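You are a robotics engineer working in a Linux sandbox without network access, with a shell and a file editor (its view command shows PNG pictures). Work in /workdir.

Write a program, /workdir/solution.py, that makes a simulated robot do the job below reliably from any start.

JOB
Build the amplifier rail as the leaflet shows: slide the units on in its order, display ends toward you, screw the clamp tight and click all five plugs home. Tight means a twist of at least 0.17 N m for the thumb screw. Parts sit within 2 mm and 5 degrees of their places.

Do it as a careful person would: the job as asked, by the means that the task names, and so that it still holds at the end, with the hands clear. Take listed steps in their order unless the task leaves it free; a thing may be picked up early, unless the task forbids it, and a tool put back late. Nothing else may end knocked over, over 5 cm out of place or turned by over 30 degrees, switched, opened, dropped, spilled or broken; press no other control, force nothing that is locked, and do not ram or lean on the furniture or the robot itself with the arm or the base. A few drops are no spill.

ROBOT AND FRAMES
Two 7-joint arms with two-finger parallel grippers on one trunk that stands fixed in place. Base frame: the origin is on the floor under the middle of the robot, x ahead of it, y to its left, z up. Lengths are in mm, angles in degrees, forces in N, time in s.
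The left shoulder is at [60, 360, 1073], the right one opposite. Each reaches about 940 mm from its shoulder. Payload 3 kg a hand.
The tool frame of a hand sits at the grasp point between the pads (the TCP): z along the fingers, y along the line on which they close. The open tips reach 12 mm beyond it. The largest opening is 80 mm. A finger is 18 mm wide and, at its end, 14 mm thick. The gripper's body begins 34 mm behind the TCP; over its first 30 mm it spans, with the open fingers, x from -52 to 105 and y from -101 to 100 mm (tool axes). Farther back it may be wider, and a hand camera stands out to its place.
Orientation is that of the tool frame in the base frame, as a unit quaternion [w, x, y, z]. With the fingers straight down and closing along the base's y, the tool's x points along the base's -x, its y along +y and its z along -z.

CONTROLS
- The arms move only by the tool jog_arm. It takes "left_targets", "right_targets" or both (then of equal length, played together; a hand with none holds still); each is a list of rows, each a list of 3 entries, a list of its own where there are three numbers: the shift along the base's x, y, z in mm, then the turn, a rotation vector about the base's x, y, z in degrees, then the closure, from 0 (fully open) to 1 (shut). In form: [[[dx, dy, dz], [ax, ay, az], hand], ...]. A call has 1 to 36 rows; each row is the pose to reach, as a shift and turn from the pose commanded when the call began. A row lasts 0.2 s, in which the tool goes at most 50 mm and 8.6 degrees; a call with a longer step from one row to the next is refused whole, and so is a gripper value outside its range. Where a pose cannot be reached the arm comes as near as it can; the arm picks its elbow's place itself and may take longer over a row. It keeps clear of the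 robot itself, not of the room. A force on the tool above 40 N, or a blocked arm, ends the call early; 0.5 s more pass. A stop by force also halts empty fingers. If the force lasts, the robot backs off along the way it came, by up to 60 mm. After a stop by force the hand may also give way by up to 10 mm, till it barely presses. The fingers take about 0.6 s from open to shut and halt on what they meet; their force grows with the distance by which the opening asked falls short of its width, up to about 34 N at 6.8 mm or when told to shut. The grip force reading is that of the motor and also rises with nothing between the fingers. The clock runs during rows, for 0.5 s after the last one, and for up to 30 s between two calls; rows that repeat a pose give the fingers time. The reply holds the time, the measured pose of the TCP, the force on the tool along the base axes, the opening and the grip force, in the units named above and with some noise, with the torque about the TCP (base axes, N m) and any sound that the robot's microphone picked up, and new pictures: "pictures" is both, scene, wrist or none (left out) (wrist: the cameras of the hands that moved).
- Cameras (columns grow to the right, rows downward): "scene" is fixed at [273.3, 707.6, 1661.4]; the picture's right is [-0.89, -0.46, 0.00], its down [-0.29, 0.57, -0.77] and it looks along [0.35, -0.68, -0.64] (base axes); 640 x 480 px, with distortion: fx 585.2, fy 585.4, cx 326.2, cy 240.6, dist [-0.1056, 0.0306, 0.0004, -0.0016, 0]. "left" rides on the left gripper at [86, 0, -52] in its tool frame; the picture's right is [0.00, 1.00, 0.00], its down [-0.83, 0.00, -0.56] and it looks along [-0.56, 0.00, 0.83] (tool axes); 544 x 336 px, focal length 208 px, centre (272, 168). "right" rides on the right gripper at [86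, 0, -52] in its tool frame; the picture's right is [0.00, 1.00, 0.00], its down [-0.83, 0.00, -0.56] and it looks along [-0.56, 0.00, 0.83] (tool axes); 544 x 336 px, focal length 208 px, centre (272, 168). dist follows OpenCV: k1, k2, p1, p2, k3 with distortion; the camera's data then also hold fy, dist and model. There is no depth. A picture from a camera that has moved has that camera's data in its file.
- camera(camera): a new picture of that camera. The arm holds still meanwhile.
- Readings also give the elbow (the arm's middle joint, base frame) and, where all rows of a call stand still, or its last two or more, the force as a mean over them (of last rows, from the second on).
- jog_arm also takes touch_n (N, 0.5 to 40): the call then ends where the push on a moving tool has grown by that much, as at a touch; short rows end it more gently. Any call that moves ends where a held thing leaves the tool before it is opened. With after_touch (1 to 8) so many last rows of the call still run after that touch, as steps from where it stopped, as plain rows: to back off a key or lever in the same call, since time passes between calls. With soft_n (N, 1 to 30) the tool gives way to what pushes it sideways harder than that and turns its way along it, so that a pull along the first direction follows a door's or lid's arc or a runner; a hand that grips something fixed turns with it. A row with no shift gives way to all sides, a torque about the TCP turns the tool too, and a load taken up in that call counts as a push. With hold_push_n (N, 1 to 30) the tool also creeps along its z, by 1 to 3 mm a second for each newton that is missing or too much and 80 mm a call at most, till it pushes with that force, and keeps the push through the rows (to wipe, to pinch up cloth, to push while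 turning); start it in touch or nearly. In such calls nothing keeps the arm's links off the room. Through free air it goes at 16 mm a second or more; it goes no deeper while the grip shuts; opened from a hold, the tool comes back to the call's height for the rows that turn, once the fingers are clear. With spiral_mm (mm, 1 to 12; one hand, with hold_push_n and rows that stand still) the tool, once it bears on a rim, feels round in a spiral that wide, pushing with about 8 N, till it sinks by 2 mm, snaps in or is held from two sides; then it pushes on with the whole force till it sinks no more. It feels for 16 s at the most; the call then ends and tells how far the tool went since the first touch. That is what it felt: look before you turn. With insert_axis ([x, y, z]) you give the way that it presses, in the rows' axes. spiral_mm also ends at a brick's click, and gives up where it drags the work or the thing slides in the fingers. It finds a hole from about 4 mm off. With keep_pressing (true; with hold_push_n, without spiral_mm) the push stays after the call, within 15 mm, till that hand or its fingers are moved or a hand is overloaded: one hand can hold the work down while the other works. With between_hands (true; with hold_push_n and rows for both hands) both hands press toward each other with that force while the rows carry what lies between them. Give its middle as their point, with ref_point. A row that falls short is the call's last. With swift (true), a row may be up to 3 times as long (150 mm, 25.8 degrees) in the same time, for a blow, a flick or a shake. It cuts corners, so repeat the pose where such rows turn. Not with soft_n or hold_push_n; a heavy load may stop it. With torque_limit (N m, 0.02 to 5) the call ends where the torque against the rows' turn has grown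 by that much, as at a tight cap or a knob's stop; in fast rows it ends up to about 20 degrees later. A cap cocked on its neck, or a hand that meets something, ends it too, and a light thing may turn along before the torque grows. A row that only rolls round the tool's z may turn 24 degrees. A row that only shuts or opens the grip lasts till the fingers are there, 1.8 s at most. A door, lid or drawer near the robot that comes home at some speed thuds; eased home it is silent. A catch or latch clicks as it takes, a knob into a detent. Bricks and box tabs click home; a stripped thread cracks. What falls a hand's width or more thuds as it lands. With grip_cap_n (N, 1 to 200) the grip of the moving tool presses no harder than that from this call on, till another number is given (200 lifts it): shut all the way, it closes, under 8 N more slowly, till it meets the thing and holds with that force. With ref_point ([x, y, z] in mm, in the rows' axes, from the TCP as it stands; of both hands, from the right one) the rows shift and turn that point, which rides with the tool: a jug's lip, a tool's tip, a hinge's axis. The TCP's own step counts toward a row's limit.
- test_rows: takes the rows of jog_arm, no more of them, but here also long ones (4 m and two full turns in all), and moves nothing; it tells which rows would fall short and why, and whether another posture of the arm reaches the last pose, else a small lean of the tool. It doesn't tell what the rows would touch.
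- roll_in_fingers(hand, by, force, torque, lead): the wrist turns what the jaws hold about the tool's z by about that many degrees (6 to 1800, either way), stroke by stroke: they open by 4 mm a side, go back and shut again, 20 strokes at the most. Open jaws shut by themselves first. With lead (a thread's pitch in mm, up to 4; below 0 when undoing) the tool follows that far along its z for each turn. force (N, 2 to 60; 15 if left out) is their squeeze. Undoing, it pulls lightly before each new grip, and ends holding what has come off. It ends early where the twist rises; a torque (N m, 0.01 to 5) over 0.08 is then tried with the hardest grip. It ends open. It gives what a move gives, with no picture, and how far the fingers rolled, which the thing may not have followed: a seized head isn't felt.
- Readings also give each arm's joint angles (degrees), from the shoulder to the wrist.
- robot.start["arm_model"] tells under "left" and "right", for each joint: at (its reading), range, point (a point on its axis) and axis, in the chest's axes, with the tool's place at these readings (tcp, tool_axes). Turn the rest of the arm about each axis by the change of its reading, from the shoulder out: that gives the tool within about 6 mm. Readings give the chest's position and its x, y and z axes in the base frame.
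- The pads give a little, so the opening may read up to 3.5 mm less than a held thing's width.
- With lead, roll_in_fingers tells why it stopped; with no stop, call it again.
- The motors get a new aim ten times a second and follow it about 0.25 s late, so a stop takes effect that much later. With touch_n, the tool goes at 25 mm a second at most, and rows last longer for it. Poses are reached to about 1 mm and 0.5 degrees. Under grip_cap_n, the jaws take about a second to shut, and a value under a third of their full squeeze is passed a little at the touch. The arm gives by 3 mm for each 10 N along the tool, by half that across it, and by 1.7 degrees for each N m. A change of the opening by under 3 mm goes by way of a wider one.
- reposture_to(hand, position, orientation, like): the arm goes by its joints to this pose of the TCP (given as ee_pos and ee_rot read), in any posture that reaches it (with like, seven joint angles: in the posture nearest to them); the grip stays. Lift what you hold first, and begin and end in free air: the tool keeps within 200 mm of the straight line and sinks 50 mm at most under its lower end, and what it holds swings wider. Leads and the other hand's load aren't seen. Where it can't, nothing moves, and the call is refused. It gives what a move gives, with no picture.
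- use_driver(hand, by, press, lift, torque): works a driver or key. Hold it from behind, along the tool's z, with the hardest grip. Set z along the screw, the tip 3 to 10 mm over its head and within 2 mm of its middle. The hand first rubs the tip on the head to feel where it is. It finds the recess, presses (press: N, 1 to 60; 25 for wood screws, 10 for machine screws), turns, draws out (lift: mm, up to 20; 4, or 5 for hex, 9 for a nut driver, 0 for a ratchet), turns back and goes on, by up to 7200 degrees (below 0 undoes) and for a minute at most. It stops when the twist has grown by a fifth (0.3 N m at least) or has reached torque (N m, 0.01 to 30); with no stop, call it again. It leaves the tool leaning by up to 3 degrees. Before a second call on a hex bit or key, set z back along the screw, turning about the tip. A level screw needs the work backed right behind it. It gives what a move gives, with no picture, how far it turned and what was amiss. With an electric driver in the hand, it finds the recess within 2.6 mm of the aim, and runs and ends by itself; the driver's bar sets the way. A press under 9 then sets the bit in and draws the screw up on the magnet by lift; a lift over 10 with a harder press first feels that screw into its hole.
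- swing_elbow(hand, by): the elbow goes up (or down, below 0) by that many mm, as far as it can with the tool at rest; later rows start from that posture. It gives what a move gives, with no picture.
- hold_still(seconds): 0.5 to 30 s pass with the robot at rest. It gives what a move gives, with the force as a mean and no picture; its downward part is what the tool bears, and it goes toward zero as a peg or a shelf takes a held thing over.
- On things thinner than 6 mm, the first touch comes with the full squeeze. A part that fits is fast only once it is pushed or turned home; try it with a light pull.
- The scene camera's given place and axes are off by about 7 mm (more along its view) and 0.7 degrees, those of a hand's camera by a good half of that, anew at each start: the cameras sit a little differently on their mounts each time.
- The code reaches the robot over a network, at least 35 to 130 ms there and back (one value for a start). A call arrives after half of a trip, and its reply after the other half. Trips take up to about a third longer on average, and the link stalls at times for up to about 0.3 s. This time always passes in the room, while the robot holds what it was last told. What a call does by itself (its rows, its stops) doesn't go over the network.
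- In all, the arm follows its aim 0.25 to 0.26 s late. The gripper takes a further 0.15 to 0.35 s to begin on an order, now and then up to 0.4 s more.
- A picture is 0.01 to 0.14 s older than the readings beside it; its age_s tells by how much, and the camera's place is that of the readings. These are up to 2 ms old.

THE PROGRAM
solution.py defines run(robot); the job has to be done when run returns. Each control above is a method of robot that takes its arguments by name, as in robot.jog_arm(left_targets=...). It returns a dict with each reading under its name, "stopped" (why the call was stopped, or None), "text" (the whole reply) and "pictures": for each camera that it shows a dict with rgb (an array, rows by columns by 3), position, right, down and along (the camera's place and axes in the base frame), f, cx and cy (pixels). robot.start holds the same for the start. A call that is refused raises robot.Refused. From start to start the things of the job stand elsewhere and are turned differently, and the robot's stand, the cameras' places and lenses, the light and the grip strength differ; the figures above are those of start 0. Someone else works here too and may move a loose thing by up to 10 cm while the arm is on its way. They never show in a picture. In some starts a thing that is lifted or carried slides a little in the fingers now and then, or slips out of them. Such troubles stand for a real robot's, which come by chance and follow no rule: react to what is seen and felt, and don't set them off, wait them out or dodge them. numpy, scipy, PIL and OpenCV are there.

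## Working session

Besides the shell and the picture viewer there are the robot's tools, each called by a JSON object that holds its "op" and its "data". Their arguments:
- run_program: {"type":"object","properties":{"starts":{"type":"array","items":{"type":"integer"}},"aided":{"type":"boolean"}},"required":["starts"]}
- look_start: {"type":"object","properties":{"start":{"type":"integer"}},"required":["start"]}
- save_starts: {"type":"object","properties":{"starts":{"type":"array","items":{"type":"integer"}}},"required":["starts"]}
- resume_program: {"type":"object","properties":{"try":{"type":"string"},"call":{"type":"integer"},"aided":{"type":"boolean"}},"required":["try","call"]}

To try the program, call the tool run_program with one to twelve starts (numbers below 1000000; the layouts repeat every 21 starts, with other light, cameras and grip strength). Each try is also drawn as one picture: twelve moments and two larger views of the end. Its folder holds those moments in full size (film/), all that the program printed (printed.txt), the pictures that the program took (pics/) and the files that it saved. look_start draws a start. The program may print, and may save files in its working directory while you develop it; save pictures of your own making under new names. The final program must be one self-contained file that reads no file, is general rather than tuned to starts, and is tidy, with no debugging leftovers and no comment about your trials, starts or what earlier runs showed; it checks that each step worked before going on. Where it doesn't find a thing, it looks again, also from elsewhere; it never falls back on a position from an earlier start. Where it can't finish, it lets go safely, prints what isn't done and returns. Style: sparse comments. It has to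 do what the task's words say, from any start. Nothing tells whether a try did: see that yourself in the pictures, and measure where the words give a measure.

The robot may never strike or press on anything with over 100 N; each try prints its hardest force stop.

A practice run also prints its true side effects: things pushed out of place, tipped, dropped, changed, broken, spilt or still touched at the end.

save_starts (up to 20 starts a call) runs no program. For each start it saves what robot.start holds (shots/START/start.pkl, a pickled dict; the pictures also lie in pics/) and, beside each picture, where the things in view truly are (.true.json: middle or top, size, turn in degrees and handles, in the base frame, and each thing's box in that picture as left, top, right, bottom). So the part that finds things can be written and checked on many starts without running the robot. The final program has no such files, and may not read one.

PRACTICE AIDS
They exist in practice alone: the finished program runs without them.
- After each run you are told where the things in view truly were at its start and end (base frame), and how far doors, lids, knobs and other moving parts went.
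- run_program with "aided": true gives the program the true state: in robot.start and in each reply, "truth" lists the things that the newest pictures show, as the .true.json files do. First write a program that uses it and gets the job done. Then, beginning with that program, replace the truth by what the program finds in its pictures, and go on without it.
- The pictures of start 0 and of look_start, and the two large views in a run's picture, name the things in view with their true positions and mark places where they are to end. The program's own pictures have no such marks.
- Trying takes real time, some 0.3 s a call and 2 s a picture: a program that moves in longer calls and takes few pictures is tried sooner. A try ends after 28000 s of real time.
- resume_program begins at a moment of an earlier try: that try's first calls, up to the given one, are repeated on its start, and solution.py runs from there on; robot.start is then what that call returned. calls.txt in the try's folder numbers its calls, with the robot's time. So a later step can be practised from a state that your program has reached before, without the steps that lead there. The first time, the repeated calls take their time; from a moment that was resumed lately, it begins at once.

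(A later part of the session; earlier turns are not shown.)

```bash
cd /workdir/dev; W=170 ./lg.sh 36 3042 | grep -B22 -A30 "sticks on" | head -80; cat ../src/g_bench.py
```

```text
 378 = None elbow [189. -424.6 453.2] [14. 53. 9. 69. -8. 58. -66.] 0s
 383 pic 31
 383 seen blue amplifier@[373.9 -16.2 18.8] yaw40 tilt0 q0.89/0.63
 383 = [blue amplifier@[373.9 -16.2 18.8] yaw40 tilt0 q0.89/0.63, view] 1s
 383 grasp right blue amplifier@[373.9 -16.2 18.8] yaw40 tilt0 q0.00/0.00 grip[5. 0. 27.] z[0. 0. -1.] w72
 392 = None w 71.9 F [0.3 -0.5 0.3] 0s
 401 pic 32
 401 = view blue amplifier@[145.8 -0.9 54.6] yaw-90 tilt1 q0.00/0.68 grip[3.8 -0.6 27.7] z[0.02 0. -1.] w72 w 71.9 1s
 401 = None [774.45 -87.05 740.] -89.91 0s
 401 set_on blue amplifier on the rail 0
 408 > r [148. -0.5 43.1] load [144.2 0.1 15.4] F [0. 0.8 0.1] w 71.9 elbow 157.8 | stopped in row 11: touch
 409 slide blue amplifier on the rail
 411 > r [134.6 -0.1 44.2] load [130.8 0.4 16.5] F [-0.6 0.1 0.5] w 71.9 elbow 152.7 | stopped in row 7: touch
 415 > r [140.3 -0.5 43.4] load [136.5 0. 15.7] F [-0.1 0.5 0.4] w 71.9 elbow 155.9 | stopped in row 6: touch
 418 > r [124.6 -0.1 43.2] load [120.8 0.3 15.5] F [0.3 -1.5 -0.7] w 71.9 elbow 147.7 | stopped in row 7: touch
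 420 > r [125.3 -0.3 43.3] load [121.5 0.3 15.6] F [1.5 0.6 0.2] w 71.9 elbow 147.2 | stopped in row 6: touch
 422 > r [125.4 -0.3 43.3] load [121.6 0.3 15.6] F [1.1 -1.1 0.7] w 71.9 elbow 147.2 | stopped in row 5: touch
 424 > r [123.9 -0. 43.2] load [120.1 0.5 15.5] F [1.6 0.5 0.5] w 71.9 elbow 150.2 | stopped in row 3: touch
 426 > r [124.4 -0.1 43.2] load [120.7 0.5 15.5] F [1.1 0.6 0.] w 71.9 elbow 150.2 | stopped in row 6: touch
 427 > r [124.4 -0.1 43.2] load [120.7 0.5 15.5] F [0.8 0. -0.7] w 71.9 elbow 150.2 | stopped in row 2: touch
 429 > r [123.9 -0.1 43.2] load [120.2 0.4 15.5] F [1.9 -0.3 -0.8] w 71.9 elbow 151.0 | stopped in row 3: touch
 432 > r [129.3 -1. 43.2] load [125.5 -0.2 15.5] F [1. 0.4 1.4] w 71.9 elbow 153.9 | stopped in row 4: touch
 435 !! the blue amplifier sticks on the rail
 435 !! the blue amplifier sticks on the rail
 435 recover the blue amplifier sticks on the rail
 438 put_away right
 450 > r [269. -42.2 28.1] load [271. -45.4 0.4] F [-0.7 0.1 0.3] w 71.9 elbow 274.8 | stopped in row 7: touch
 454 slide_on blue amplifier on the rail
 454 hover right blue amplifier@[271. -45.4 18.8] yaw40 tilt0 q0.00/0.00 grip[5. 0. 27.] z[0. 0. -1.] w72 3
 459 pic 33
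 459 seen blue amplifier@[270. -44.5 18.8] yaw44 tilt0 q0.66/0.32
 459 = [blue amplifier@[270. -44.5 18.8] yaw44 tilt0 q0.66/0.32, view] 0s
 459 views_of [730.34 -357.08 758.79] 2
 462 pic 34
 466 pic 35
 466 = [view, view] 1s
 466 !! the blue amplifier may lie the other way round
 466 recover the blue amplifier may lie the other way round
 466 slide_on blue amplifier on the rail
 466 hover right blue amplifier@[269.1 -43.5 18.8] yaw40 tilt0 q0.00/0.00 grip[5. 0. 27.] z[0. 0. -1.] w72 3
 474 pic 36
 474 seen blue amplifier@[269.2 -43.3 18.8] yaw40 tilt0 q0.86/0.63
 474 = [blue amplifier@[269.2 -43.3 18.8] yaw40 tilt0 q0.86/0.63, view] 1s
 474 grasp right blue amplifier@[269.2 -43.3 18.8] yaw40 tilt0 q0.00/0.00 grip[5. 0. 27.] z[0. 0. -1.] w72
 483 = None w 71.7 F [-0.8 -0.2 0.1] 0s
 492 pic 37
 492 = view blue amplifier@[144.6 -1. 56.4] yaw-90 tilt1 q0.00/0.68 grip[4.3 -0.6 26.7] z[0.02 -0. -1.] w72 w 71.7 1s
 492 = None [774.71 -87.21 740.] -89.86 0s
 492 set_on blue amplifier on the rail 0
 498 > r [150.2 1. 45.7] load [145.9 1.7 19.] F [0.4 0.7 -1.3] w 71.7 elbow 161.8 | stopped in row 8: touch
 499 pic 38
 499 = view blue amplifier@[145.3 0.8 46.5] yaw-90 tilt0 q0.00/0.65 grip[4.4 -0.6 26.8] z[0.02 0. -1.] w72 w 71.7 1s
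 499 = None [774.44 -87.15 740.] -89.85 0s
 506 > r [149.8 -0.7 41.6] load [145.4 -0.1 14.9] F [0.3 -1.1 0.3] w 71.7 elbow 163.9 | stopped in row 12: touch
 507 slide blue amplifier on the rail


# ---------------------------------------------------------------- the bench

# Where the hands look from (x, y, yaw): for the rail in the base frame, then for the parts in the rail's frame.
FIRST_LOOKS = [(600, -220, 0), (690, -70, -70), (690, -180, 80), (600, -330, 30), (600, 20, -50)]
TOUR = {
    "right": [(120, 10, 240), (340, -40, 230), (300, -140, 70), (420, -70, 100), (440, 70, 90), (300, 50, 30),
              (60, -120, 60)],
    "left": [(-30, -130, 70), (-120, -20, -10), (-200, -60, -80), (-230, 40, 70), (-200, -130, 100), (-70, -90, 140)],
}
OPEN_AIR = [((-150, -150, 130), (400, 20, 300)), ((0, -150, 130), (300, -60, 300)), ((80, -90, 200), (200, -50, 300))]
SWING, UNWOUND = 35, (-18, 17, 0, 107, 0, 56, -18)


class Bench:
    """What is known about the things on the bench, and the moves that find out more."""

    def __init__(self, robot):
        self.robot, self.left, self.right = robot, Arm(robot, "left"), Arm(robot, "right")
        self.rail, self.room, self.fittings, self.mounted, self.loose = None, [], [], [], []
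        self.chance = np.random.default_rng(0)

    @property
    def things(self):
        return self.fittings + self.mounted + self.loose

    def beside(self, part):
        return [thing for thing in self.things if thing is not part]

    def around(self, part=None):
        return self.beside(part) + self.room

    def missing(self):
        known = self.mounted + self.loose + [arm.load for arm in (self.left, self.right) if arm.load]
        return list((Counter(PARTS) - Counter(thing.name for thing in known)).elements())

    # moving

    @property
    def tall(self):
        return [thing for thing in self.around() if thing.name in ("leaflet", "walls")]

    def postures(self, arm, joints):
        """The joints with the elbow swung in or out by more and more steps, while the arm stays clear."""
        yield 0, joints
        last = {1: joints, -1: joints}
        for count, side in itertools.product((1, 2, 3), (1, -1)):
            if side in last:
                last[side] = arm.swivel(last[side], side * SWING)
                if arm.within(last[side]) and not in_the_way(arm.links(last[side]), self.tall, -15):
                    yield side * count, last[side]
                else:
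                    del last[side]

    def swing_for(self, arm, first, steps, tight=False):
        """How often the elbow has to be swung in for the arm to pass the steps, and the joints after them.

        A tight passage may leave less room, and may leave it to the arm to get past a joint's limit.
        """
        things = self.tall + self.room[:1]
        for swing, joints in self.postures(arm, first):
            doubt = 0
            for pose in steps:
                before, joints = joints, arm.follow(joints, pose)
                doubt = min(250, doubt + arm.doubt(before, joints) + 30 * (not arm.within(joints)))
                if not (tight or arm.within(joints)) or in_the_way(arm.links(joints, doubt), things, -15 * tight):
                    break
            else:
                return swing, joints
        return None

    def hand_passes(self, arm, steps, caution):
        tall = self.tall
        return not any(arm.stretch(pose) > 716 or in_the_way(arm.bulk(pose), tall, 0, caution) for pose in steps)

    def route(self, arm, goal, onward=(), tight=False):
        """A way up over everything and across that keeps off the leaflet and the walls, and the joints at its end."""
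        tops = [thing.pose(thing.shape.corners)[:, 2].max() for thing in self.things if thing.name != "leaflet"]
        hull = np.vstack([HULL, arm.hold.pose.local(arm.load.shape.corners)]) if arm.load else HULL
        hang = max(-(hull @ pose.R[2]).min() for pose in arm.steps([goal], 1000, 15) + [arm.aim])
        height = max(tops + [TABLE + 80]) + (25 if arm.load else 12) + hang
        up, over = (Pose([*pose.p[:2], max(height, pose.p[2])], pose.R) for pose in (arm.aim, goal))
        down = arm.steps([goal, *onward], 40, 10, over)
        if not self.hand_passes(arm, down, 0):
            return None
        first, ways = functools.reduce(arm.follow, arm.steps([up]), arm.joints), [[up, over]]
        for lo, hi in OPEN_AIR if self.rail else ():
            inner = [Pose(self.rail.pose(np.clip(self.rail.pose.local(end.p), lo, hi)), end.R) for end in (up, over)]
            ways.append([up, *inner, over])
        for way in ways:
            legs, passage = [arm.steps([end], 40, 10, start) for start, end in zip(way, way[1:])], (0, first)
            if self.hand_passes(arm, sum(legs, []), 0.6):
                for leg in legs + [down]:
                    passage = passage and self.swing_for(arm, passage[1], leg, tight)
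                if passage:
                    return way, passage[1]
        return None

    def low_way(self, arm, way, end, onward):
        """The way let down to a little over the things, so that the load has not far to fall; None if the arm minds."""
        steps, things, heights = arm.steps(way, 25, 8, way[0]), self.around(), []
        for pose in steps:
            falls = itertools.takewhile(lambda mm: not in_the_way(arm.bulk(pose.moved(-mm * Z)), things, 26),
                                        range(7, 99, 7))
            heights.append(pose.p[2] - max(falls, default=0))
        heights[0], heights[-1] = max(heights[0], arm.aim.p[2]), max(heights[-1], end.p[2])
        apart = np.abs(np.arange(len(steps)) - np.arange(len(steps))[:, None])
        heights = (heights - 10 * np.maximum(apart - 1, 0)).max(1)
        low = [Pose([*pose.p[:2], height], pose.R) for pose, height in zip(steps, heights)]
        passage = self.hand_passes(arm, low, 0) and self.swing_for(arm, arm.joints, arm.steps(low + onward, 40, 10))
        return low if passage and passage[0] == 0 else None

    def prepare(self, arm, leg):
        """Swings the elbow to where the next leg of the way needs it."""
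        steps = arm.steps(leg, 40, 10)
        passage = self.swing_for(arm, arm.joints, steps) or self.swing_for(arm, arm.joints, steps, tight=True)
        if not passage:
            raise Trouble("no free way for the elbow")
        if passage[0]:
            arm.go(arm.aim.moved(15 * Z))
        for _ in range(abs(passage[0])):
            arm.reposture(arm.swivel(arm.joints, SWING * np.sign(passage[0])))

    def travel(self, arm, goal, short=0.0, onward=(), opening=None):
        """Goes to the goal, or stays that much above it."""
        other = self.left if arm is self.right else self.right
        if goal is not arm.home and other.aim.apart(other.home)[0] > 40:
            self.park(other)
        route = self.route(arm, goal, onward) or self.route(arm, goal, onward, tight=True)
        if not route:
            raise Trouble("no free way for the arm")
        (up, *across), pace, end = route[0], 30 if arm.load else 45, goal.moved(short * Z)
        low = arm.load and self.low_way(arm, route[0], end, [goal, *onward])
        if low:
            arm.go(*low, mm=pace, rest=1)
            across = []
        elif max(up.apart(arm.aim)) > 1:
            arm.go(up, mm=pace)
        arm.closure = 1 - opening / 80 if opening else arm.closure
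        for pose in across:
            if max(pose.apart(arm.aim)) > 1:
                self.prepare(arm, [pose])
                arm.go(pose, mm=pace, rest=1)
        self.prepare(arm, [goal, *onward])
        among, drop = end.p[2] < TABLE + 140, arm.aim.p[2] - end.p[2]
        if among and drop > 70:
            arm.go(end.moved(50 * Z), mm=pace, rest=1)
        if among:
            arm.go(end, mm=5, rest=1, touch_n=8)
        elif abs(drop) > 1 or opening and arm.opening < opening - 3:
            arm.go(end, mm=pace, rest=2)

    def park(self, arm):
        self.travel(arm, arm.home)
        if arm is self.left and abs(arm.joints[2]) > 30:
            with contextlib.suppress(Trouble):
                arm.reposture(UNWOUND)

    # looking

    def look(self, arm):
        view = arm.look()
        bare = grid(np.arange(-310, 590, 8), np.arange(-210, 200, 8), [0.2])
        bare = self.rail.pose(bare) if self.rail else grid(np.arange(560, 850, 8), np.arange(-500, 200, 8), [TABLE])
        bare = bare[view.shows(bare)]
        bare = bare[view.shows(bare, self.things)]
        if len(bare) >= 20:
            paint(view, view.project(bare))
        if self.rail:
            ground = self.rail.pose.local(view.ground())
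            view.on_bench = ((ground > BENCH.lo + 6) & (ground < BENCH.hi - 6))[..., :2].all(2)
        return view

    def look_from(self, arm, pose, jitter=0.0):
        *shift, yaw = self.chance.uniform(-jitter, jitter, 4)
        pose = Pose(pose.p + shift, turn(Z, yaw) @ pose.R)
        while arm.stretch(pose) > 700:
            pose = pose.moved(10 * unit((arm.shoulder - pose.p) * [1, 1, 0]))
        if not self.route(arm, pose):
            return []
        self.travel(arm, pose, opening=80)
        return [self.look(arm)]

    def tour(self, arm, jitter=0.0):
        poses = [self.rail.pose * Pose([x, y, 160], pointing(yaw)) for x, y, yaw in TOUR[arm.side]]
        return [view for pose in poses for view in self.look_from(arm, pose, jitter)]

    def views_of(self, target, count=3, height=150):
        """Pictures of a spot from different sides."""
        arm = self.right if self.rail.pose.local(target)[0] > -110 else self.left
        options, yaws, views = [], [], []
        for yaw in np.arange(0, 360, 30) + self.chance.uniform(0, 30):
            for back in range(0, 300, 25):
                inward = unit((arm.shoulder - target) * [1, 1, 0] + 400 * arm.sign * -Y)
                pose = Pose(np.r_[target[:2], TABLE + height] + back * inward, pointing(yaw))
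                x, y, z = (pose * arm.lens).local(target)
                if abs(x) < 0.9 * z and -0.55 * z < y < 0.4 * z and fits(arm, pose, 80, self.around(), 10):
                    options.append((back, arm.stance(pose)[1], pose))
                    break

        def drawback(option):
            back, yaw, _ = option
            sameness = sum(max(0, 80 - abs(yaw - used)) for used in yaws)
            return back + 3 * sameness + 0.2 * abs(yaw - arm.stance(arm.aim)[1])

        while options and len(views) < count:
            _, yaw, pose = options.pop(np.argmin([drawback(option) for option in options]))
            views += self.look_from(arm, pose)
            yaws.append(yaw)
        return views

    # finding

    def find_rail(self, jitter):
        self.rail, self.right.mount[:] = None, 0
        self.park(self.left)
        poses = [Pose([x, y, TABLE + 165], pointing(yaw)) for x, y, yaw in FIRST_LOOKS[:5 if jitter else 3]]
        views = [view for pose in poses for view in self.look_from(self.right, pose, jitter)]
        for spot in spots_for("rail", views, ((560, 950), (-500, 200)), [])[:5]:
            rail = search_at("rail", spot, views, [])
            if rail and calibrate(rail, views) > CLEAR:
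                self.rail, self.fittings = rail, [rail]
                self.right.home = rail.pose * Pose([350, -90, 190], pointing(90))
                self.room = [Thing("bench", BENCH, rail.pose), Thing("walls", WALLS, rail.pose)]
                return views
            self.right.mount[:] = 0
        raise Trouble("the rail was not found")

    def survey(self, jitter):
        views = self.find_rail(jitter) + self.tour(self.right, jitter)
        fit([self.rail], views, reaches=(3, 2, 2, 1.5, 1.5, 1, 1), mounts=[self.right.mount])
        more = self.tour(self.left, jitter)
        with_rail = [view for view in more if view.inside(view.project(self.rail.middle))]
        if len(with_rail) < 2 or calibrate(self.rail.at(self.rail.pose), with_rail) < PLAUSIBLE:
            raise Trouble("the left camera does not show the rail")
        views += more
        self.fittings.append(find_leaflet(self.rail, views))
        board = find("board", views, self.area(), self.fittings)
        if not board or self.fittings[-1].support < 0.25:
            raise Trouble("the leaflet or the plug board was not found")
        self.fittings.append(board)
        self.take_stock(views, self.area())
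        if self.missing():
            self.look_all_over(15)

    def area(self, middle=None, radius=150):
        corners = self.rail.pose(grid([BENCH.lo[0, 0], BENCH.hi[0, 0]], [BENCH.lo[0, 1], 230], [0]))
        lo, hi = corners.min(0) + 10, corners.max(0) - 10
        if middle is not None:
            lo, hi = np.maximum(lo, middle - radius), np.minimum(hi, middle + radius)
        return np.c_[lo, hi][:2]

    def follow_board(self, views):
        board = self.fittings[-1]
        near, seen = best_views(board.middle, views, []), board.at(board.pose)
        if len(near) > 1:
            fit([seen], near, self.beside(board), (3, 2, 1.5))
            if rate(seen, near) < CERTAIN:
                rival = search_at("board", board.middle, near, self.fittings[:-1])
                seen = rival if rival and rival.quality > seen.quality else seen
            if seen.quality > CLEAR:
                board.pose = seen.pose

    def take_stock(self, views, area):
        """Forgets the loose parts that the pictures do not bear out, and looks for the missing ones."""
        self.follow_board(views)
        doubted = []
        for part in self.loose[:]:
            others = self.beside(part)
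            near = best_views(part.middle, views, others)
            if len(near) > 1 and (np.abs(part.middle[:2] - area.mean(1)) < np.ptp(area, axis=1) / 2).all():
                again = part.at(part.pose)
                fit([again], near, others, (3, 2, 1.5))
                if rate(again, near) < 0.9:
                    self.loose.remove(part)
                    doubted += [again] * int(again.quality > 0.6)
        for name in self.missing():
            found = [part for part in doubted if part.name == name and possible(part, self.things)]
            found += filter(None, [find(name, views, area, self.things)])
            if found:
                self.loose.append(max(found, key=lambda part: part.quality))

    def locate(self, part):
        """Looks anew for a part around where it was last known; gives the pictures."""
        self.loose = [other for other in self.loose if other is not part]
        views = self.views_of(part.middle)
        self.take_stock(views, self.area(part.middle))
        return views

    def look_all_over(self, jitter):
        self.take_stock(self.tour(self.right, jitter) + self.tour(self.left, jitter), self.area())

    def look_for(self, name):
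        for jitter in (10, 25):
            if name in self.missing():
                self.look_all_over(jitter)
```

```bash
cd /workdir; ./build.sh; wc -l solution.py; awk 'length>120' solution.py | wc -l; grep -n -E "open\(|pickle|truth|imwrite|import " solution.py; python - <<'EOF'
import ast,re,collections
src=open('/workdir/solution.py').read(); t=ast.parse(src)
names=collections.Counter(re.findall(r'[A-Za-z_]\w*',src))
for n in ast.walk(t):
    if isinstance(n,(ast.FunctionDef,ast.ClassDef)) and names[n.name]<2: print('unused',n.name)
    if isinstance(n,ast.Name) and isinstance(n.ctx,ast.Store) and names[n.id]<2: print('unused var',n.id,n.lineno)
    if isinstance(n,ast.Attribute) and isinstance(n.ctx,ast.Store) and names[n.attr]<2: print('unused attr',n.attr,n.lineno)
EOF
cat src/a_base.py src/b_shapes.py src/e_arm.py; grep -n "#" solution.py | grep -v -- "-----"
```

```text
2047 solution.py
2047 solution.py
0
2:import contextlib
3:import copy
4:import functools
5:import itertools
6:import time
7:from collections import Counter
9:import cv2
10:import numpy as np
11:from scipy import ndimage
12:from scipy.spatial.transform import Rotation
unused __mul__
unused __call__
unused __str__
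"""Builds the amplifier rail: units, end clamp, thumb screw and plugs."""
import contextlib
import copy
import functools
import itertools
import time
from collections import Counter

import cv2
import numpy as np
from scipy import ndimage
from scipy.spatial.transform import Rotation

X, Y, Z = np.eye(3)


# ---------------------------------------------------------------- poses

def turn(axis, degrees):
    return Rotation.from_rotvec(np.asarray(axis, float) * degrees, degrees=True).as_matrix()


def rotvec(R):
    return Rotation.from_matrix(R).as_rotvec(degrees=True)


def unit(v):
    return v / np.linalg.norm(v, axis=-1, keepdims=True)


def heading(v):
    return float(np.degrees(np.arctan2(v[1], v[0])))


def angle(a, b):
    return float(np.degrees(np.arccos(np.clip(unit(a) @ unit(b), -1, 1))))


class Pose:
    def __init__(self, p=(0, 0, 0), R=np.eye(3)):
        self.p, self.R = np.array(p, float), np.array(R, float)

    def __mul__(self, other):
        return Pose(self(other.p), self.R @ other.R)

    def __call__(self, points):
        return np.asarray(points, float) @ self.R.T + self.p

    def local(self, points):
        return (np.asarray(points, float) - self.p) @ self.R

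    def inv(self):
        return Pose(-self.p @ self.R, self.R.T)

    def moved(self, shift):
        return Pose(self.p + shift, self.R)

    def apart(self, other):
        return np.linalg.norm(self.p - other.p), np.linalg.norm(rotvec(self.R @ other.R.T))


DOWN = np.diag([-1.0, 1.0, -1.0])


# ---------------------------------------------------------------- shapes

class Shape:
    """Boxes and round parts about z, with points along the edges that a picture shows."""

    def __init__(self, step=2.5):
        self.step, self.rounds, self.colours = step, [], []
        self.lo, self.hi, self.points, self.tangents = (np.zeros((0, 3)) for _ in range(4))

    def line(self, *corners):
        for a, b in zip(np.array(corners[:-1], float), np.array(corners[1:], float)):
            count = max(1, round(np.linalg.norm(b - a) / self.step))
            share = (np.arange(count)[:, None] + 1) / (count + 1)
            self.points = np.vstack([self.points, a + share * (b - a)])
            self.tangents = np.vstack([self.tangents, np.tile(unit(b - a), (count, 1))])
        return self

    def frame(self, x, y, z):
        return self.line(*[(x[i], y[j], z) for i, j in ((0, 0), (1, 0), (1, 1), (0, 1), (0, 0))])

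    def ring(self, radius, z, x=0.0, y=0.0):
        a = np.linspace(0, 2 * np.pi, max(8, round(6.3 * radius / self.step)), endpoint=False)
        c, s = np.cos(a), np.sin(a)
        self.points = np.vstack([self.points, np.c_[x + radius * c, y + radius * s, z + 0 * a]])
        self.tangents = np.vstack([self.tangents, np.c_[-s, c, 0 * a]])
        return self

    def solid(self, x, y, z, colour=None):
        self.lo = np.vstack([self.lo, [min(x), min(y), min(z)]])
        self.hi = np.vstack([self.hi, [max(x), max(y), max(z)]])
        self.colours.append(colour)
        return self

    def box(self, x, y, z, colour=None, floor=True):
        for i, j in itertools.product(x, y):
            self.line((i, j, z[0]), (i, j, z[1]))
        if floor:
            self.frame(x, y, z[0])
        return self.frame(x, y, z[1]).solid(x, y, z, colour)

    def patch(self, x, y, z):
        return self.frame(x, y, z).solid(x, y, (z - 1, z + 0.2), "hole")

    def round(self, radius, z, colour=None):
        self.rounds.append((radius, z))
        for a, b in ((0.94, 0.34), (0.71, 0.71), (0.34, 0.94)):
            self.solid(span(2 * a * radius), span(2 * b * radius), z, colour)
        return self.ring(radius, z[0]).ring(radius, z[1])

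    def depth(self, points):
        """How far the points lie outside the shape."""
        out = np.maximum(self.lo - points[:, None], points[:, None] - self.hi)
        return (np.linalg.norm(np.maximum(out, 0), axis=2) + np.minimum(out.max(2), 0)).min(1)

    def corners(self):
        return np.array([c for lo, hi in zip(self.lo, self.hi) for c in itertools.product(*zip(lo, hi))])

    def probes(self):
        return np.vstack([self.points, self.corners, (self.lo + self.hi) / 2])

    def middle(self):
        return (self.lo.min(0) + self.hi.max(0)) / 2

    def size(self):
        return self.hi.max(0) - self.lo.min(0)

    def radius(self):
        return np.linalg.norm(self.size) / 2

    def outline(self, eye):
        points, tangents = [self.points], [self.tangents]
        for radius, z in self.rounds:
            heights = np.arange(z[0] + 1, z[1], self.step / 2)
            spread = np.arccos(min(1.0, radius / (np.hypot(*eye[:2]) + 1e-9)))
            for a in np.arctan2(eye[1], eye[0]) + np.array([spread, -spread]):
                points.append(heights[:, None] * Z + [radius * np.cos(a), radius * np.sin(a), 0])
                tangents.append(np.tile(Z, (len(heights), 1)))
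        return np.vstack(points), np.vstack(tangents)


def span(width, middle=0.0):
    return middle - width / 2, middle + width / 2


def slack(mm, degrees, axes=np.eye(3), lever=(0, 0, 0)):
    """How firmly a fit keeps a pose, from its spreads along and about these axes at the end of the lever."""
    rows = np.block([[axes.T, np.radians(np.cross(lever, axes.T))], [np.zeros((3, 3)), axes.T]])
    rows /= np.r_[np.broadcast_to(mm, 3), np.broadcast_to(degrees, 3)][:, None]
    return rows.T @ rows


FLAT = slack([20, 20, 0.01], [0.01, 0.01, 30])
FREE = slack(10, 20)
MOUNT_SLACK = slack(3, 0.5)


class Thing:
    def __init__(self, name, shape, pose, give=FLAT):
        self.name, self.shape, self.pose, self.slack = name, shape, pose, give
        self.support = self.seen = self.score = 0
        self.trusted, self.stuck, self.doubts = False, False, 0

    @property
    def middle(self):
        return self.pose(self.shape.middle)

    @property
    def quality(self):
        return self.score + self.support

    def at(self, pose):
        return Thing(self.name, self.shape, pose, self.slack)


def gap(a, b, beyond=30.0):
    """The distance between two things, where it is under the given one."""
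    if b.shape.depth(b.pose.local(a.middle[None]))[0] - a.shape.radius > beyond:
        return beyond
    ab = b.pose.inv() * a.pose
    return min(b.shape.depth(ab(a.shape.probes)).min(), a.shape.depth(ab.local(b.shape.probes)).min())


def fingers(tool, opening):
    out = []
    for side in (1, -1):
        root = tool * Pose([0, side * opening / 2, 0], turn(Z, 90 - 90 * side))
        out += [Thing("finger", FINGER_TIP, root), Thing("finger", FINGER_STEM, root * STEM)]
    return out


FINGER_TIP = Shape(3).box(span(18), (0, 14.5), (-9, 12))
FINGER_STEM = Shape(4).box(span(22), (-5, 5), (-40, 0))
STEM = Pose([0, 11, -7], turn(X, 25))
HAND = (Shape(6).box(span(54), span(202), (-112, -35)).box((-53, -27), span(34), (-83, -46))
        .box((27, 92), span(26), (-105, -76)))
CAMERA = Shape(6).box(span(25), span(27), span(27))
CAMERA_PLACE = Pose([94.3, 0, -66.2], turn(Y, -34))
DOT = Shape().solid(span(1), span(1), span(1))


def slider(width, length, height, colour):
    """A body with the slot that runs on the rail."""
    x = span(width)
    shape = Shape(3).box(x, span(length), (0, height), colour, floor=False)
    for k in (1, -1):
        end, hook = k * length / 2, k * 14.5
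        shape.line((x[0], hook, 0), (x[0], end, 0), (x[1], end, 0), (x[1], hook, 0))
        shape.line((k * x[1], -17, SLOT), (k * x[1], 17, SLOT))
    return shape


def amplifier(colour):
    shape = slider(12, 72, 36, colour).patch(span(6.6), span(12.6, SOCKET), 36)
    return shape.frame(span(10), (-34, 6), 37.6).solid(span(10), (-34, 6), (36, 37.6), "display")


def end_unit():
    """It has no display, but the same seam as the others on the side of the sockets."""
    shape = slider(12, 72, 36, "black").line((-6, 11, SLOT), (-6, 11, 36), (6, 11, 36), (6, 11, SLOT))
    return shape.line((-6, 11, 26.5), (-6, 36, 26.5)).line((6, 11, 26.5), (6, 36, 26.5))


def plug(width, length, colour, screws):
    body = Shape(2).box(span(width), span(length), (TONGUE, 24), colour)
    for y in screws:
        body.ring(1.3, 24, 0, y)
    return body.box(span(width - 4), span(length - 6), (0, TONGUE), colour)


def rail_shape():
    shape = Shape(4).solid((-27, 179.8), span(96), (0, PLATE), "plate")
    shape.box((-11, 0), span(51.4), (PLATE, 46.3), "yellow", floor=False)
    for x in (-27, 179.8):
        shape.line((x, -40, PLATE), (x, 40, PLATE))
    for k in (1, -1):
        shape.line((-19, k * 48, PLATE), (171.8, k * 48, PLATE))
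        shape.line((0, k * 17.5, FLANGE), (120.4, k * 17.5, FLANGE), (127.7, k * 13.4, FLANGE))
        shape.line((0, k * 12, FLANGE), (120.4, k * 12, FLANGE))
        shape.solid((0, 120.4), (k * 12, k * 17.5), (FLANGE - 1, FLANGE), "steel")
        shape.solid((0, 165), (k * 12, k * 13.4), (PLATE, FLANGE), "steel")
        shape.ring(3.3, 9, -17.6, k * 39).ring(3.3, 9, 170.3, k * 39)
    shape.line((108, -30, PLATE), (116.5, -34.2, PLATE), (116.5, -25.8, PLATE), (108, -30, PLATE))
    return shape.ring(7.5, 20.2, BOSS).solid(span(13, BOSS), span(13), (PLATE, 20.2), "orange")


def leaflet_shape():
    shape = Shape(8).solid(span(420), (0, 25), (0, 300), "white")
    for x in (-210, -201, -100.5, 0, 100.5, 201, 210):
        shape.line((x, 0, 10), (x, 0, 185))
    for z in (1, 8, 95):
        shape.line((-205, 0, z), (205, 0, z))
    return shape


TABLE, PLATE, FLANGE, SLOT, SOCKET, TONGUE, BOSS = 740.0, 6.0, 21.0, 6.0, 23.0, 8.0, 93.6
SHAPES = {
    "rail": rail_shape(),
    "leaflet": leaflet_shape(),
    "board": Shape(4).box(span(136), span(110), (0, 26), "plate"),
    "gateway": slider(24, 72, 36, "grey").patch(span(8.6), span(18.6, SOCKET), 36),
    **{f"{colour} amplifier": amplifier(colour) for colour in ("blue", "red", "yellow", "teal")},
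    "end unit": end_unit(),
    "clamp": slider(18, 50, 20, "pale").ring(3.4, 20),
    "screw": Shape(2).round(12, (44, 58), "orange").round(6, (22, 44), "steel").round(3, (0, 22), "steel"),
    "green plug": plug(12, 24, "green", (-8, -4, 0, 4, 8)),
    "white plug": plug(10, 18, "pale", (-5, 0, 5)),
}
PARTS = [name for name in SHAPES if name not in ("rail", "leaflet", "board")] + ["white plug"] * 3
SLIDERS = {"gateway": 12.2, "blue amplifier": 30.3, "red amplifier": 42.4, "yellow amplifier": 54.4,
           "teal amplifier": 66.5, "end unit": 78.5, "clamp": 93.5}

# The bench, the walls around it and the room that the assembly takes, in the rail's frame.
LANE = (Shape(6).solid((0, 168), span(76), (PLATE + 1, 72)).solid((-4, 168), span(116), (27, 72))
        .solid((84, 168), span(96), (17, 27)))
BENCH = Shape().solid((-325, 603), (-220, 375), (-40, 0))
WALLS = (Shape().solid((613, 700), (-900, 450), (0, 1500)).solid((-900, 700), (375, 450), (0, 1500))
         .solid((491, 613), (-1200, -335), (0, 1500)))


# ---------------------------------------------------------------- arms

class Trouble(Exception):
    """A step did not go as planned; the part, if one is given, has to be looked for again."""

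    def __init__(self, text, part=None):
        super().__init__(text)
        self.part = part


def pointing(yaw, lean=(0, 0, 0)):
    return turn(lean, 1) @ turn(Z, yaw) @ DOWN


def pad_axes(R):
    """Level along the pads, across them, and up along them."""
    level = unit(np.cross(R[:, 1], Z))
    return np.array([level, R[:, 1], np.cross(level, R[:, 1])]).T


def raised(tool, mm):
    return tool.moved(mm * pad_axes(tool.R)[:, 2])


class Arm:
    def __init__(self, robot, side):
        self.robot, self.side, self.sign = robot, side, 1 if side == "left" else -1
        self.model, self.chest = robot.start["arm_model"][side], np.array(robot.start["chest position"])
        self.shoulder, self.axes = self.chest + self.model["point"][0], unit(np.array(self.model["axis"]))
        self.mount, self.closure = np.zeros(6), 0.0
        self.load = self.hold = None
        self.clicked = False
        self.take(robot.start)
        self.aim = self.pose
        self.lens = self.pose.inv() * camera_pose(robot.start["pictures"][side])
        self.home = Pose([650, 560, 1000] if side == "left" else [600, -350, 940], DOWN)

    def take(self, reply):
        read = {key[len(self.side) + 1:]: value for key, value in reply.items() if key.startswith(self.side)}
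        self.pose = Pose(read["ee_pos"], Rotation.from_quat(np.roll(read["ee_rot"], -1)).as_matrix())
        self.force, self.opening = np.array(read["contact_force"]), read["grip_width"]
        self.joints, self.elbow = np.array(read["joint angles"]), np.array(read["elbow"])
        self.text = reply["text"]
        sounds = "".join(line for line in self.text.splitlines() if "heard" in line)
        self.clicked |= "snap" in sounds or "click" in sounds
        return reply.get("stopped")

    def call(self, control, **arguments):
        try:
            return self.take(control(**arguments))
        except self.robot.Refused as refusal:
            raise Trouble(f"a move was refused: {refusal}") from None

    def neutral(self, point):
        """The hand's yaw there with the last joint in the middle of its range."""
        return heading(point - self.shoulder) - 45 * self.sign

    def stance(self, pose):
        """The fingers' lean, and their yaw counted within the last joint's range."""
        down = pose.R[:, 2]
        lean = unit(np.cross(-Z, down) + 1e-12) * angle(-Z, down)
        middle = self.neutral(pose.p)
        off = (heading(turn(lean, -1) @ -pose.R[:, 0]) - middle + 180) % 360 - 180
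        return lean, middle + off, off

    def wrist(self, pose):
        return pose(88 * unit(pose.local(self.shoulder) * [1, 1, 0]) - 207 * Z)

    def stretch(self, pose):
        return np.linalg.norm(self.wrist(pose) - self.shoulder)

    def reaches(self, pose):
        return pose.R[2, 2] < -0.5 and 250 < self.stretch(pose) < 714 and abs(self.stance(pose)[2]) < 158

    def chain(self, joints):
        """The tool's pose, the joints' places and how the tool follows each joint."""
        link, places, axes = Pose(self.chest), [], []
        turns = turn(self.axes * (joints - self.model["at"])[:, None], 1)
        for point, axis, R in zip(np.array(self.model["point"]), self.axes, turns):
            places.append(link(point))
            axes.append(link.R @ axis)
            link = link * Pose(point - R @ point, R)
        tool = link * Pose(self.model["tcp"], np.transpose(self.model["tool_axes"]))
        return tool, np.array(places), np.hstack([np.radians(np.cross(axes, tool.p - places)), axes]).T

    def follow(self, joints, pose):
        """The joints after a short step to the pose: the arm takes the smallest change."""
        for _ in range(2):
            tool, _, J = self.chain(joints)
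            step = np.r_[pose.p - tool.p, rotvec(pose.R @ tool.R.T)]
            joints = joints + J.T @ np.linalg.solve(J @ J.T + 0.003 * np.eye(6), step)
        return joints

    def within(self, joints):
        low, high = np.transpose(self.model["range"])
        return ((low + 3 < joints) & (joints < high - 3)).all()

    def doubt(self, before, joints):
        """How far the elbow may stray from its forecast in a step; it does where two joints line up."""
        if joints[1] < 22 and abs(joints[2]) > 45:
            return 30.0
        if abs(joints[5]) < 15 or np.abs(joints - before).max() > 30:
            return 2 + 0.35 * np.linalg.norm(self.chain(joints)[1][3] - self.chain(before)[1][3])
        return 0.0

    def swivel(self, joints, degrees):
        """The joints with the elbow swung in toward the trunk and the tool where it was."""
        tool = self.chain(joints)[0]
        for _ in range(abs(degrees) // 5):
            idle = np.linalg.svd(self.chain(joints)[2])[2][-1]
            joints = self.follow(joints + 5 * idle * np.sign(idle[2] * self.sign * degrees), tool)
        return joints

    def links(self, joints, doubt=0.0):
        """The elbow and the forearm as balls, each with the room that it needs."""
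        elbow, wrist = self.chain(joints)[1][3:5]
        return [(Thing("arm", DOT, Pose(elbow + k * (wrist - elbow))), (68 if k else 125) + doubt * (1 - 0.8 * k))
                for k in (0, 0.25, 0.5, 0.75, 1)]

    def pieces(self, pose, opening):
        """The pieces of the hand, each with the room that it needs."""
        hand = [(Thing("hand", HAND, pose), 2), (Thing("hand", CAMERA, pose * CAMERA_PLACE), 2)]
        wrist = [(Thing("arm", DOT, Pose(p)), 62) for p in (pose(-160 * Z), pose(-220 * Z), self.wrist(pose))]
        return [(finger, 0) for finger in fingers(pose, opening)] + hand + wrist

    def bulk(self, pose):
        """The pieces of the hand as it is, with its load."""
        return self.pieces(pose, self.opening) + ([(self.load.at(pose * self.hold.pose.inv()), 0)] if self.load else [])

    def steps(self, poses, mm=45.0, degrees=8.0, start=None):
        out = [start or self.aim]
        for goal in poses:
            a = out[-1]
            (lean0, yaw0, _), (lean1, yaw1, _) = self.stance(a), self.stance(goal)
            swing = np.hypot(np.linalg.norm(lean1 - lean0), yaw1 - yaw0) * 1.05
            count = int(max(1, np.ceil(np.linalg.norm(goal.p - a.p) / mm), np.ceil(swing / degrees)))
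            for k in np.arange(1, count + 1) / count:
                R = pointing(yaw0 + k * (yaw1 - yaw0), lean0 + k * (lean1 - lean0))
                out.append(Pose(a.p + k * (goal.p - a.p), R))
        return out[1:]

    def rows(self, poses):
        rows = [[(p.p - self.aim.p).tolist(), rotvec(p.R @ self.aim.R.T).tolist(), self.closure] for p in poses]
        return {f"{self.side}_targets": rows}

    def move(self, *poses, mm=45.0, degrees=8.0, rest=0, **options):
        """Goes through the poses; tells why it was stopped, if it was."""
        steps = self.steps(poses, mm, degrees)
        steps += steps[-1:] * rest
        while steps:
            count = 1 + sum(1 for _ in itertools.takewhile(lambda p: p.apart(self.aim)[1] < 160, steps[1:36]))
            stopped = self.call(self.robot.jog_arm, **self.rows(steps[:count]), **options)
            self.aim, steps = steps[count - 1], steps[count:]
            astray = max(self.pose.apart(self.aim)) > 10 and np.linalg.norm(self.force) < 8
            if stopped or astray or "out of reach" in self.text or "hold_push_n" in options:
                self.aim = self.pose
                return stopped or "the arm fell short"
        return None

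    def go(self, *poses, **options):
        stopped = self.move(*poses, **options)
        if stopped:
            raise Trouble(stopped.split(";")[0])

    def true(self, pose):
        """The aim that leads to the pose if the arm stays as far off its aim as it is now."""
        return Pose(pose.p + self.aim.p - self.pose.p, pose.R @ self.pose.R.T @ self.aim.R)

    def settle(self, pose):
        self.go(self.true(pose), mm=5, rest=1, touch_n=6)
        for _ in range(2):
            if self.pose.apart(pose)[0] > 0.4:
                self.go(self.true(pose), rest=1)

    def grip(self, opening):
        self.closure = float(np.clip(1 - opening / 80, 0, 1))
        self.move(self.aim, rest=2)

    def holding(self):
        return bool(self.load) and self.closure == 1 and -4.5 < self.opening - self.hold.width < 1.5

    def load_pose(self):
        return self.pose * self.hold.pose.inv()

    def loaded(self, part, grip, joints):
        """The arm as it would be with the part in its fingers."""
        arm = copy.copy(self)
        arm.aim, arm.joints, arm.opening = part.pose * grip.pose, joints, grip.width
        arm.load, arm.hold = part, grip
        return arm

    def reposture(self, joints):
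        """Takes the posture nearest to these joints that leaves the tool where it is."""
        turned, like = np.roll(Rotation.from_matrix(self.aim.R).as_quat(), 1).tolist(), list(map(float, joints))
        self.call(self.robot.reposture_to, hand=self.side, position=self.aim.p.tolist(), orientation=turned, like=like)
        self.aim = self.pose

    def roll(self, degrees, torque, lead):
        """Turns a screw's head in strokes; tells whether it reached the torque."""
        self.call(self.robot.roll_in_fingers, hand=self.side, by=float(degrees), force=60, torque=torque, lead=lead)
        self.aim, self.closure = self.pose, 1 - self.opening / 80
        return "rose to the torque" in self.text

    def look(self):
        picture = self.robot.camera(camera=self.side)["pictures"][self.side]
        self.pose = camera_pose(picture) * self.lens.inv()
        return View(picture, self.mount, self.pose, self.opening)
281:# The bench, the walls around it and the room that the assembly takes, in the rail's frame.
442:# Brightness, red tint and green tint against the bare table (logarithms), and their spreads.
1169:# Where the hands look from (x, y, yaw): for the rail in the base frame, then for the parts in the rail's frame.
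1202:    # moving
1324:    # looking
1377:    # finding
1467:TOPPLING = turn(Y, 135)  # a screw that stood on its head falls over from here
1487:    # planning
1609:    # taking and setting down
1839:    # units and clamp
1878:    # screw and plugs
1972:    # the whole
```

```bash
cd /workdir; rm -rf /tmp/src_ctx11; cp -r src /tmp/src_ctx11; md5sum solution.py; tail -12 solution.py
```

```text
660362c2020906bc7fe0de5c8e749ade  solution.py
                    self.let_go(arm)
                self.travel(arm, arm.home)


def run(robot):
    job = Job(robot)
    try:
        job.build()
    except Exception as trouble:
        print("Gave up:", trouble)
    job.leave()
    print("Not done: " + ", ".join(map(str, job.todo)) if job.todo else "The rail is built.")
```

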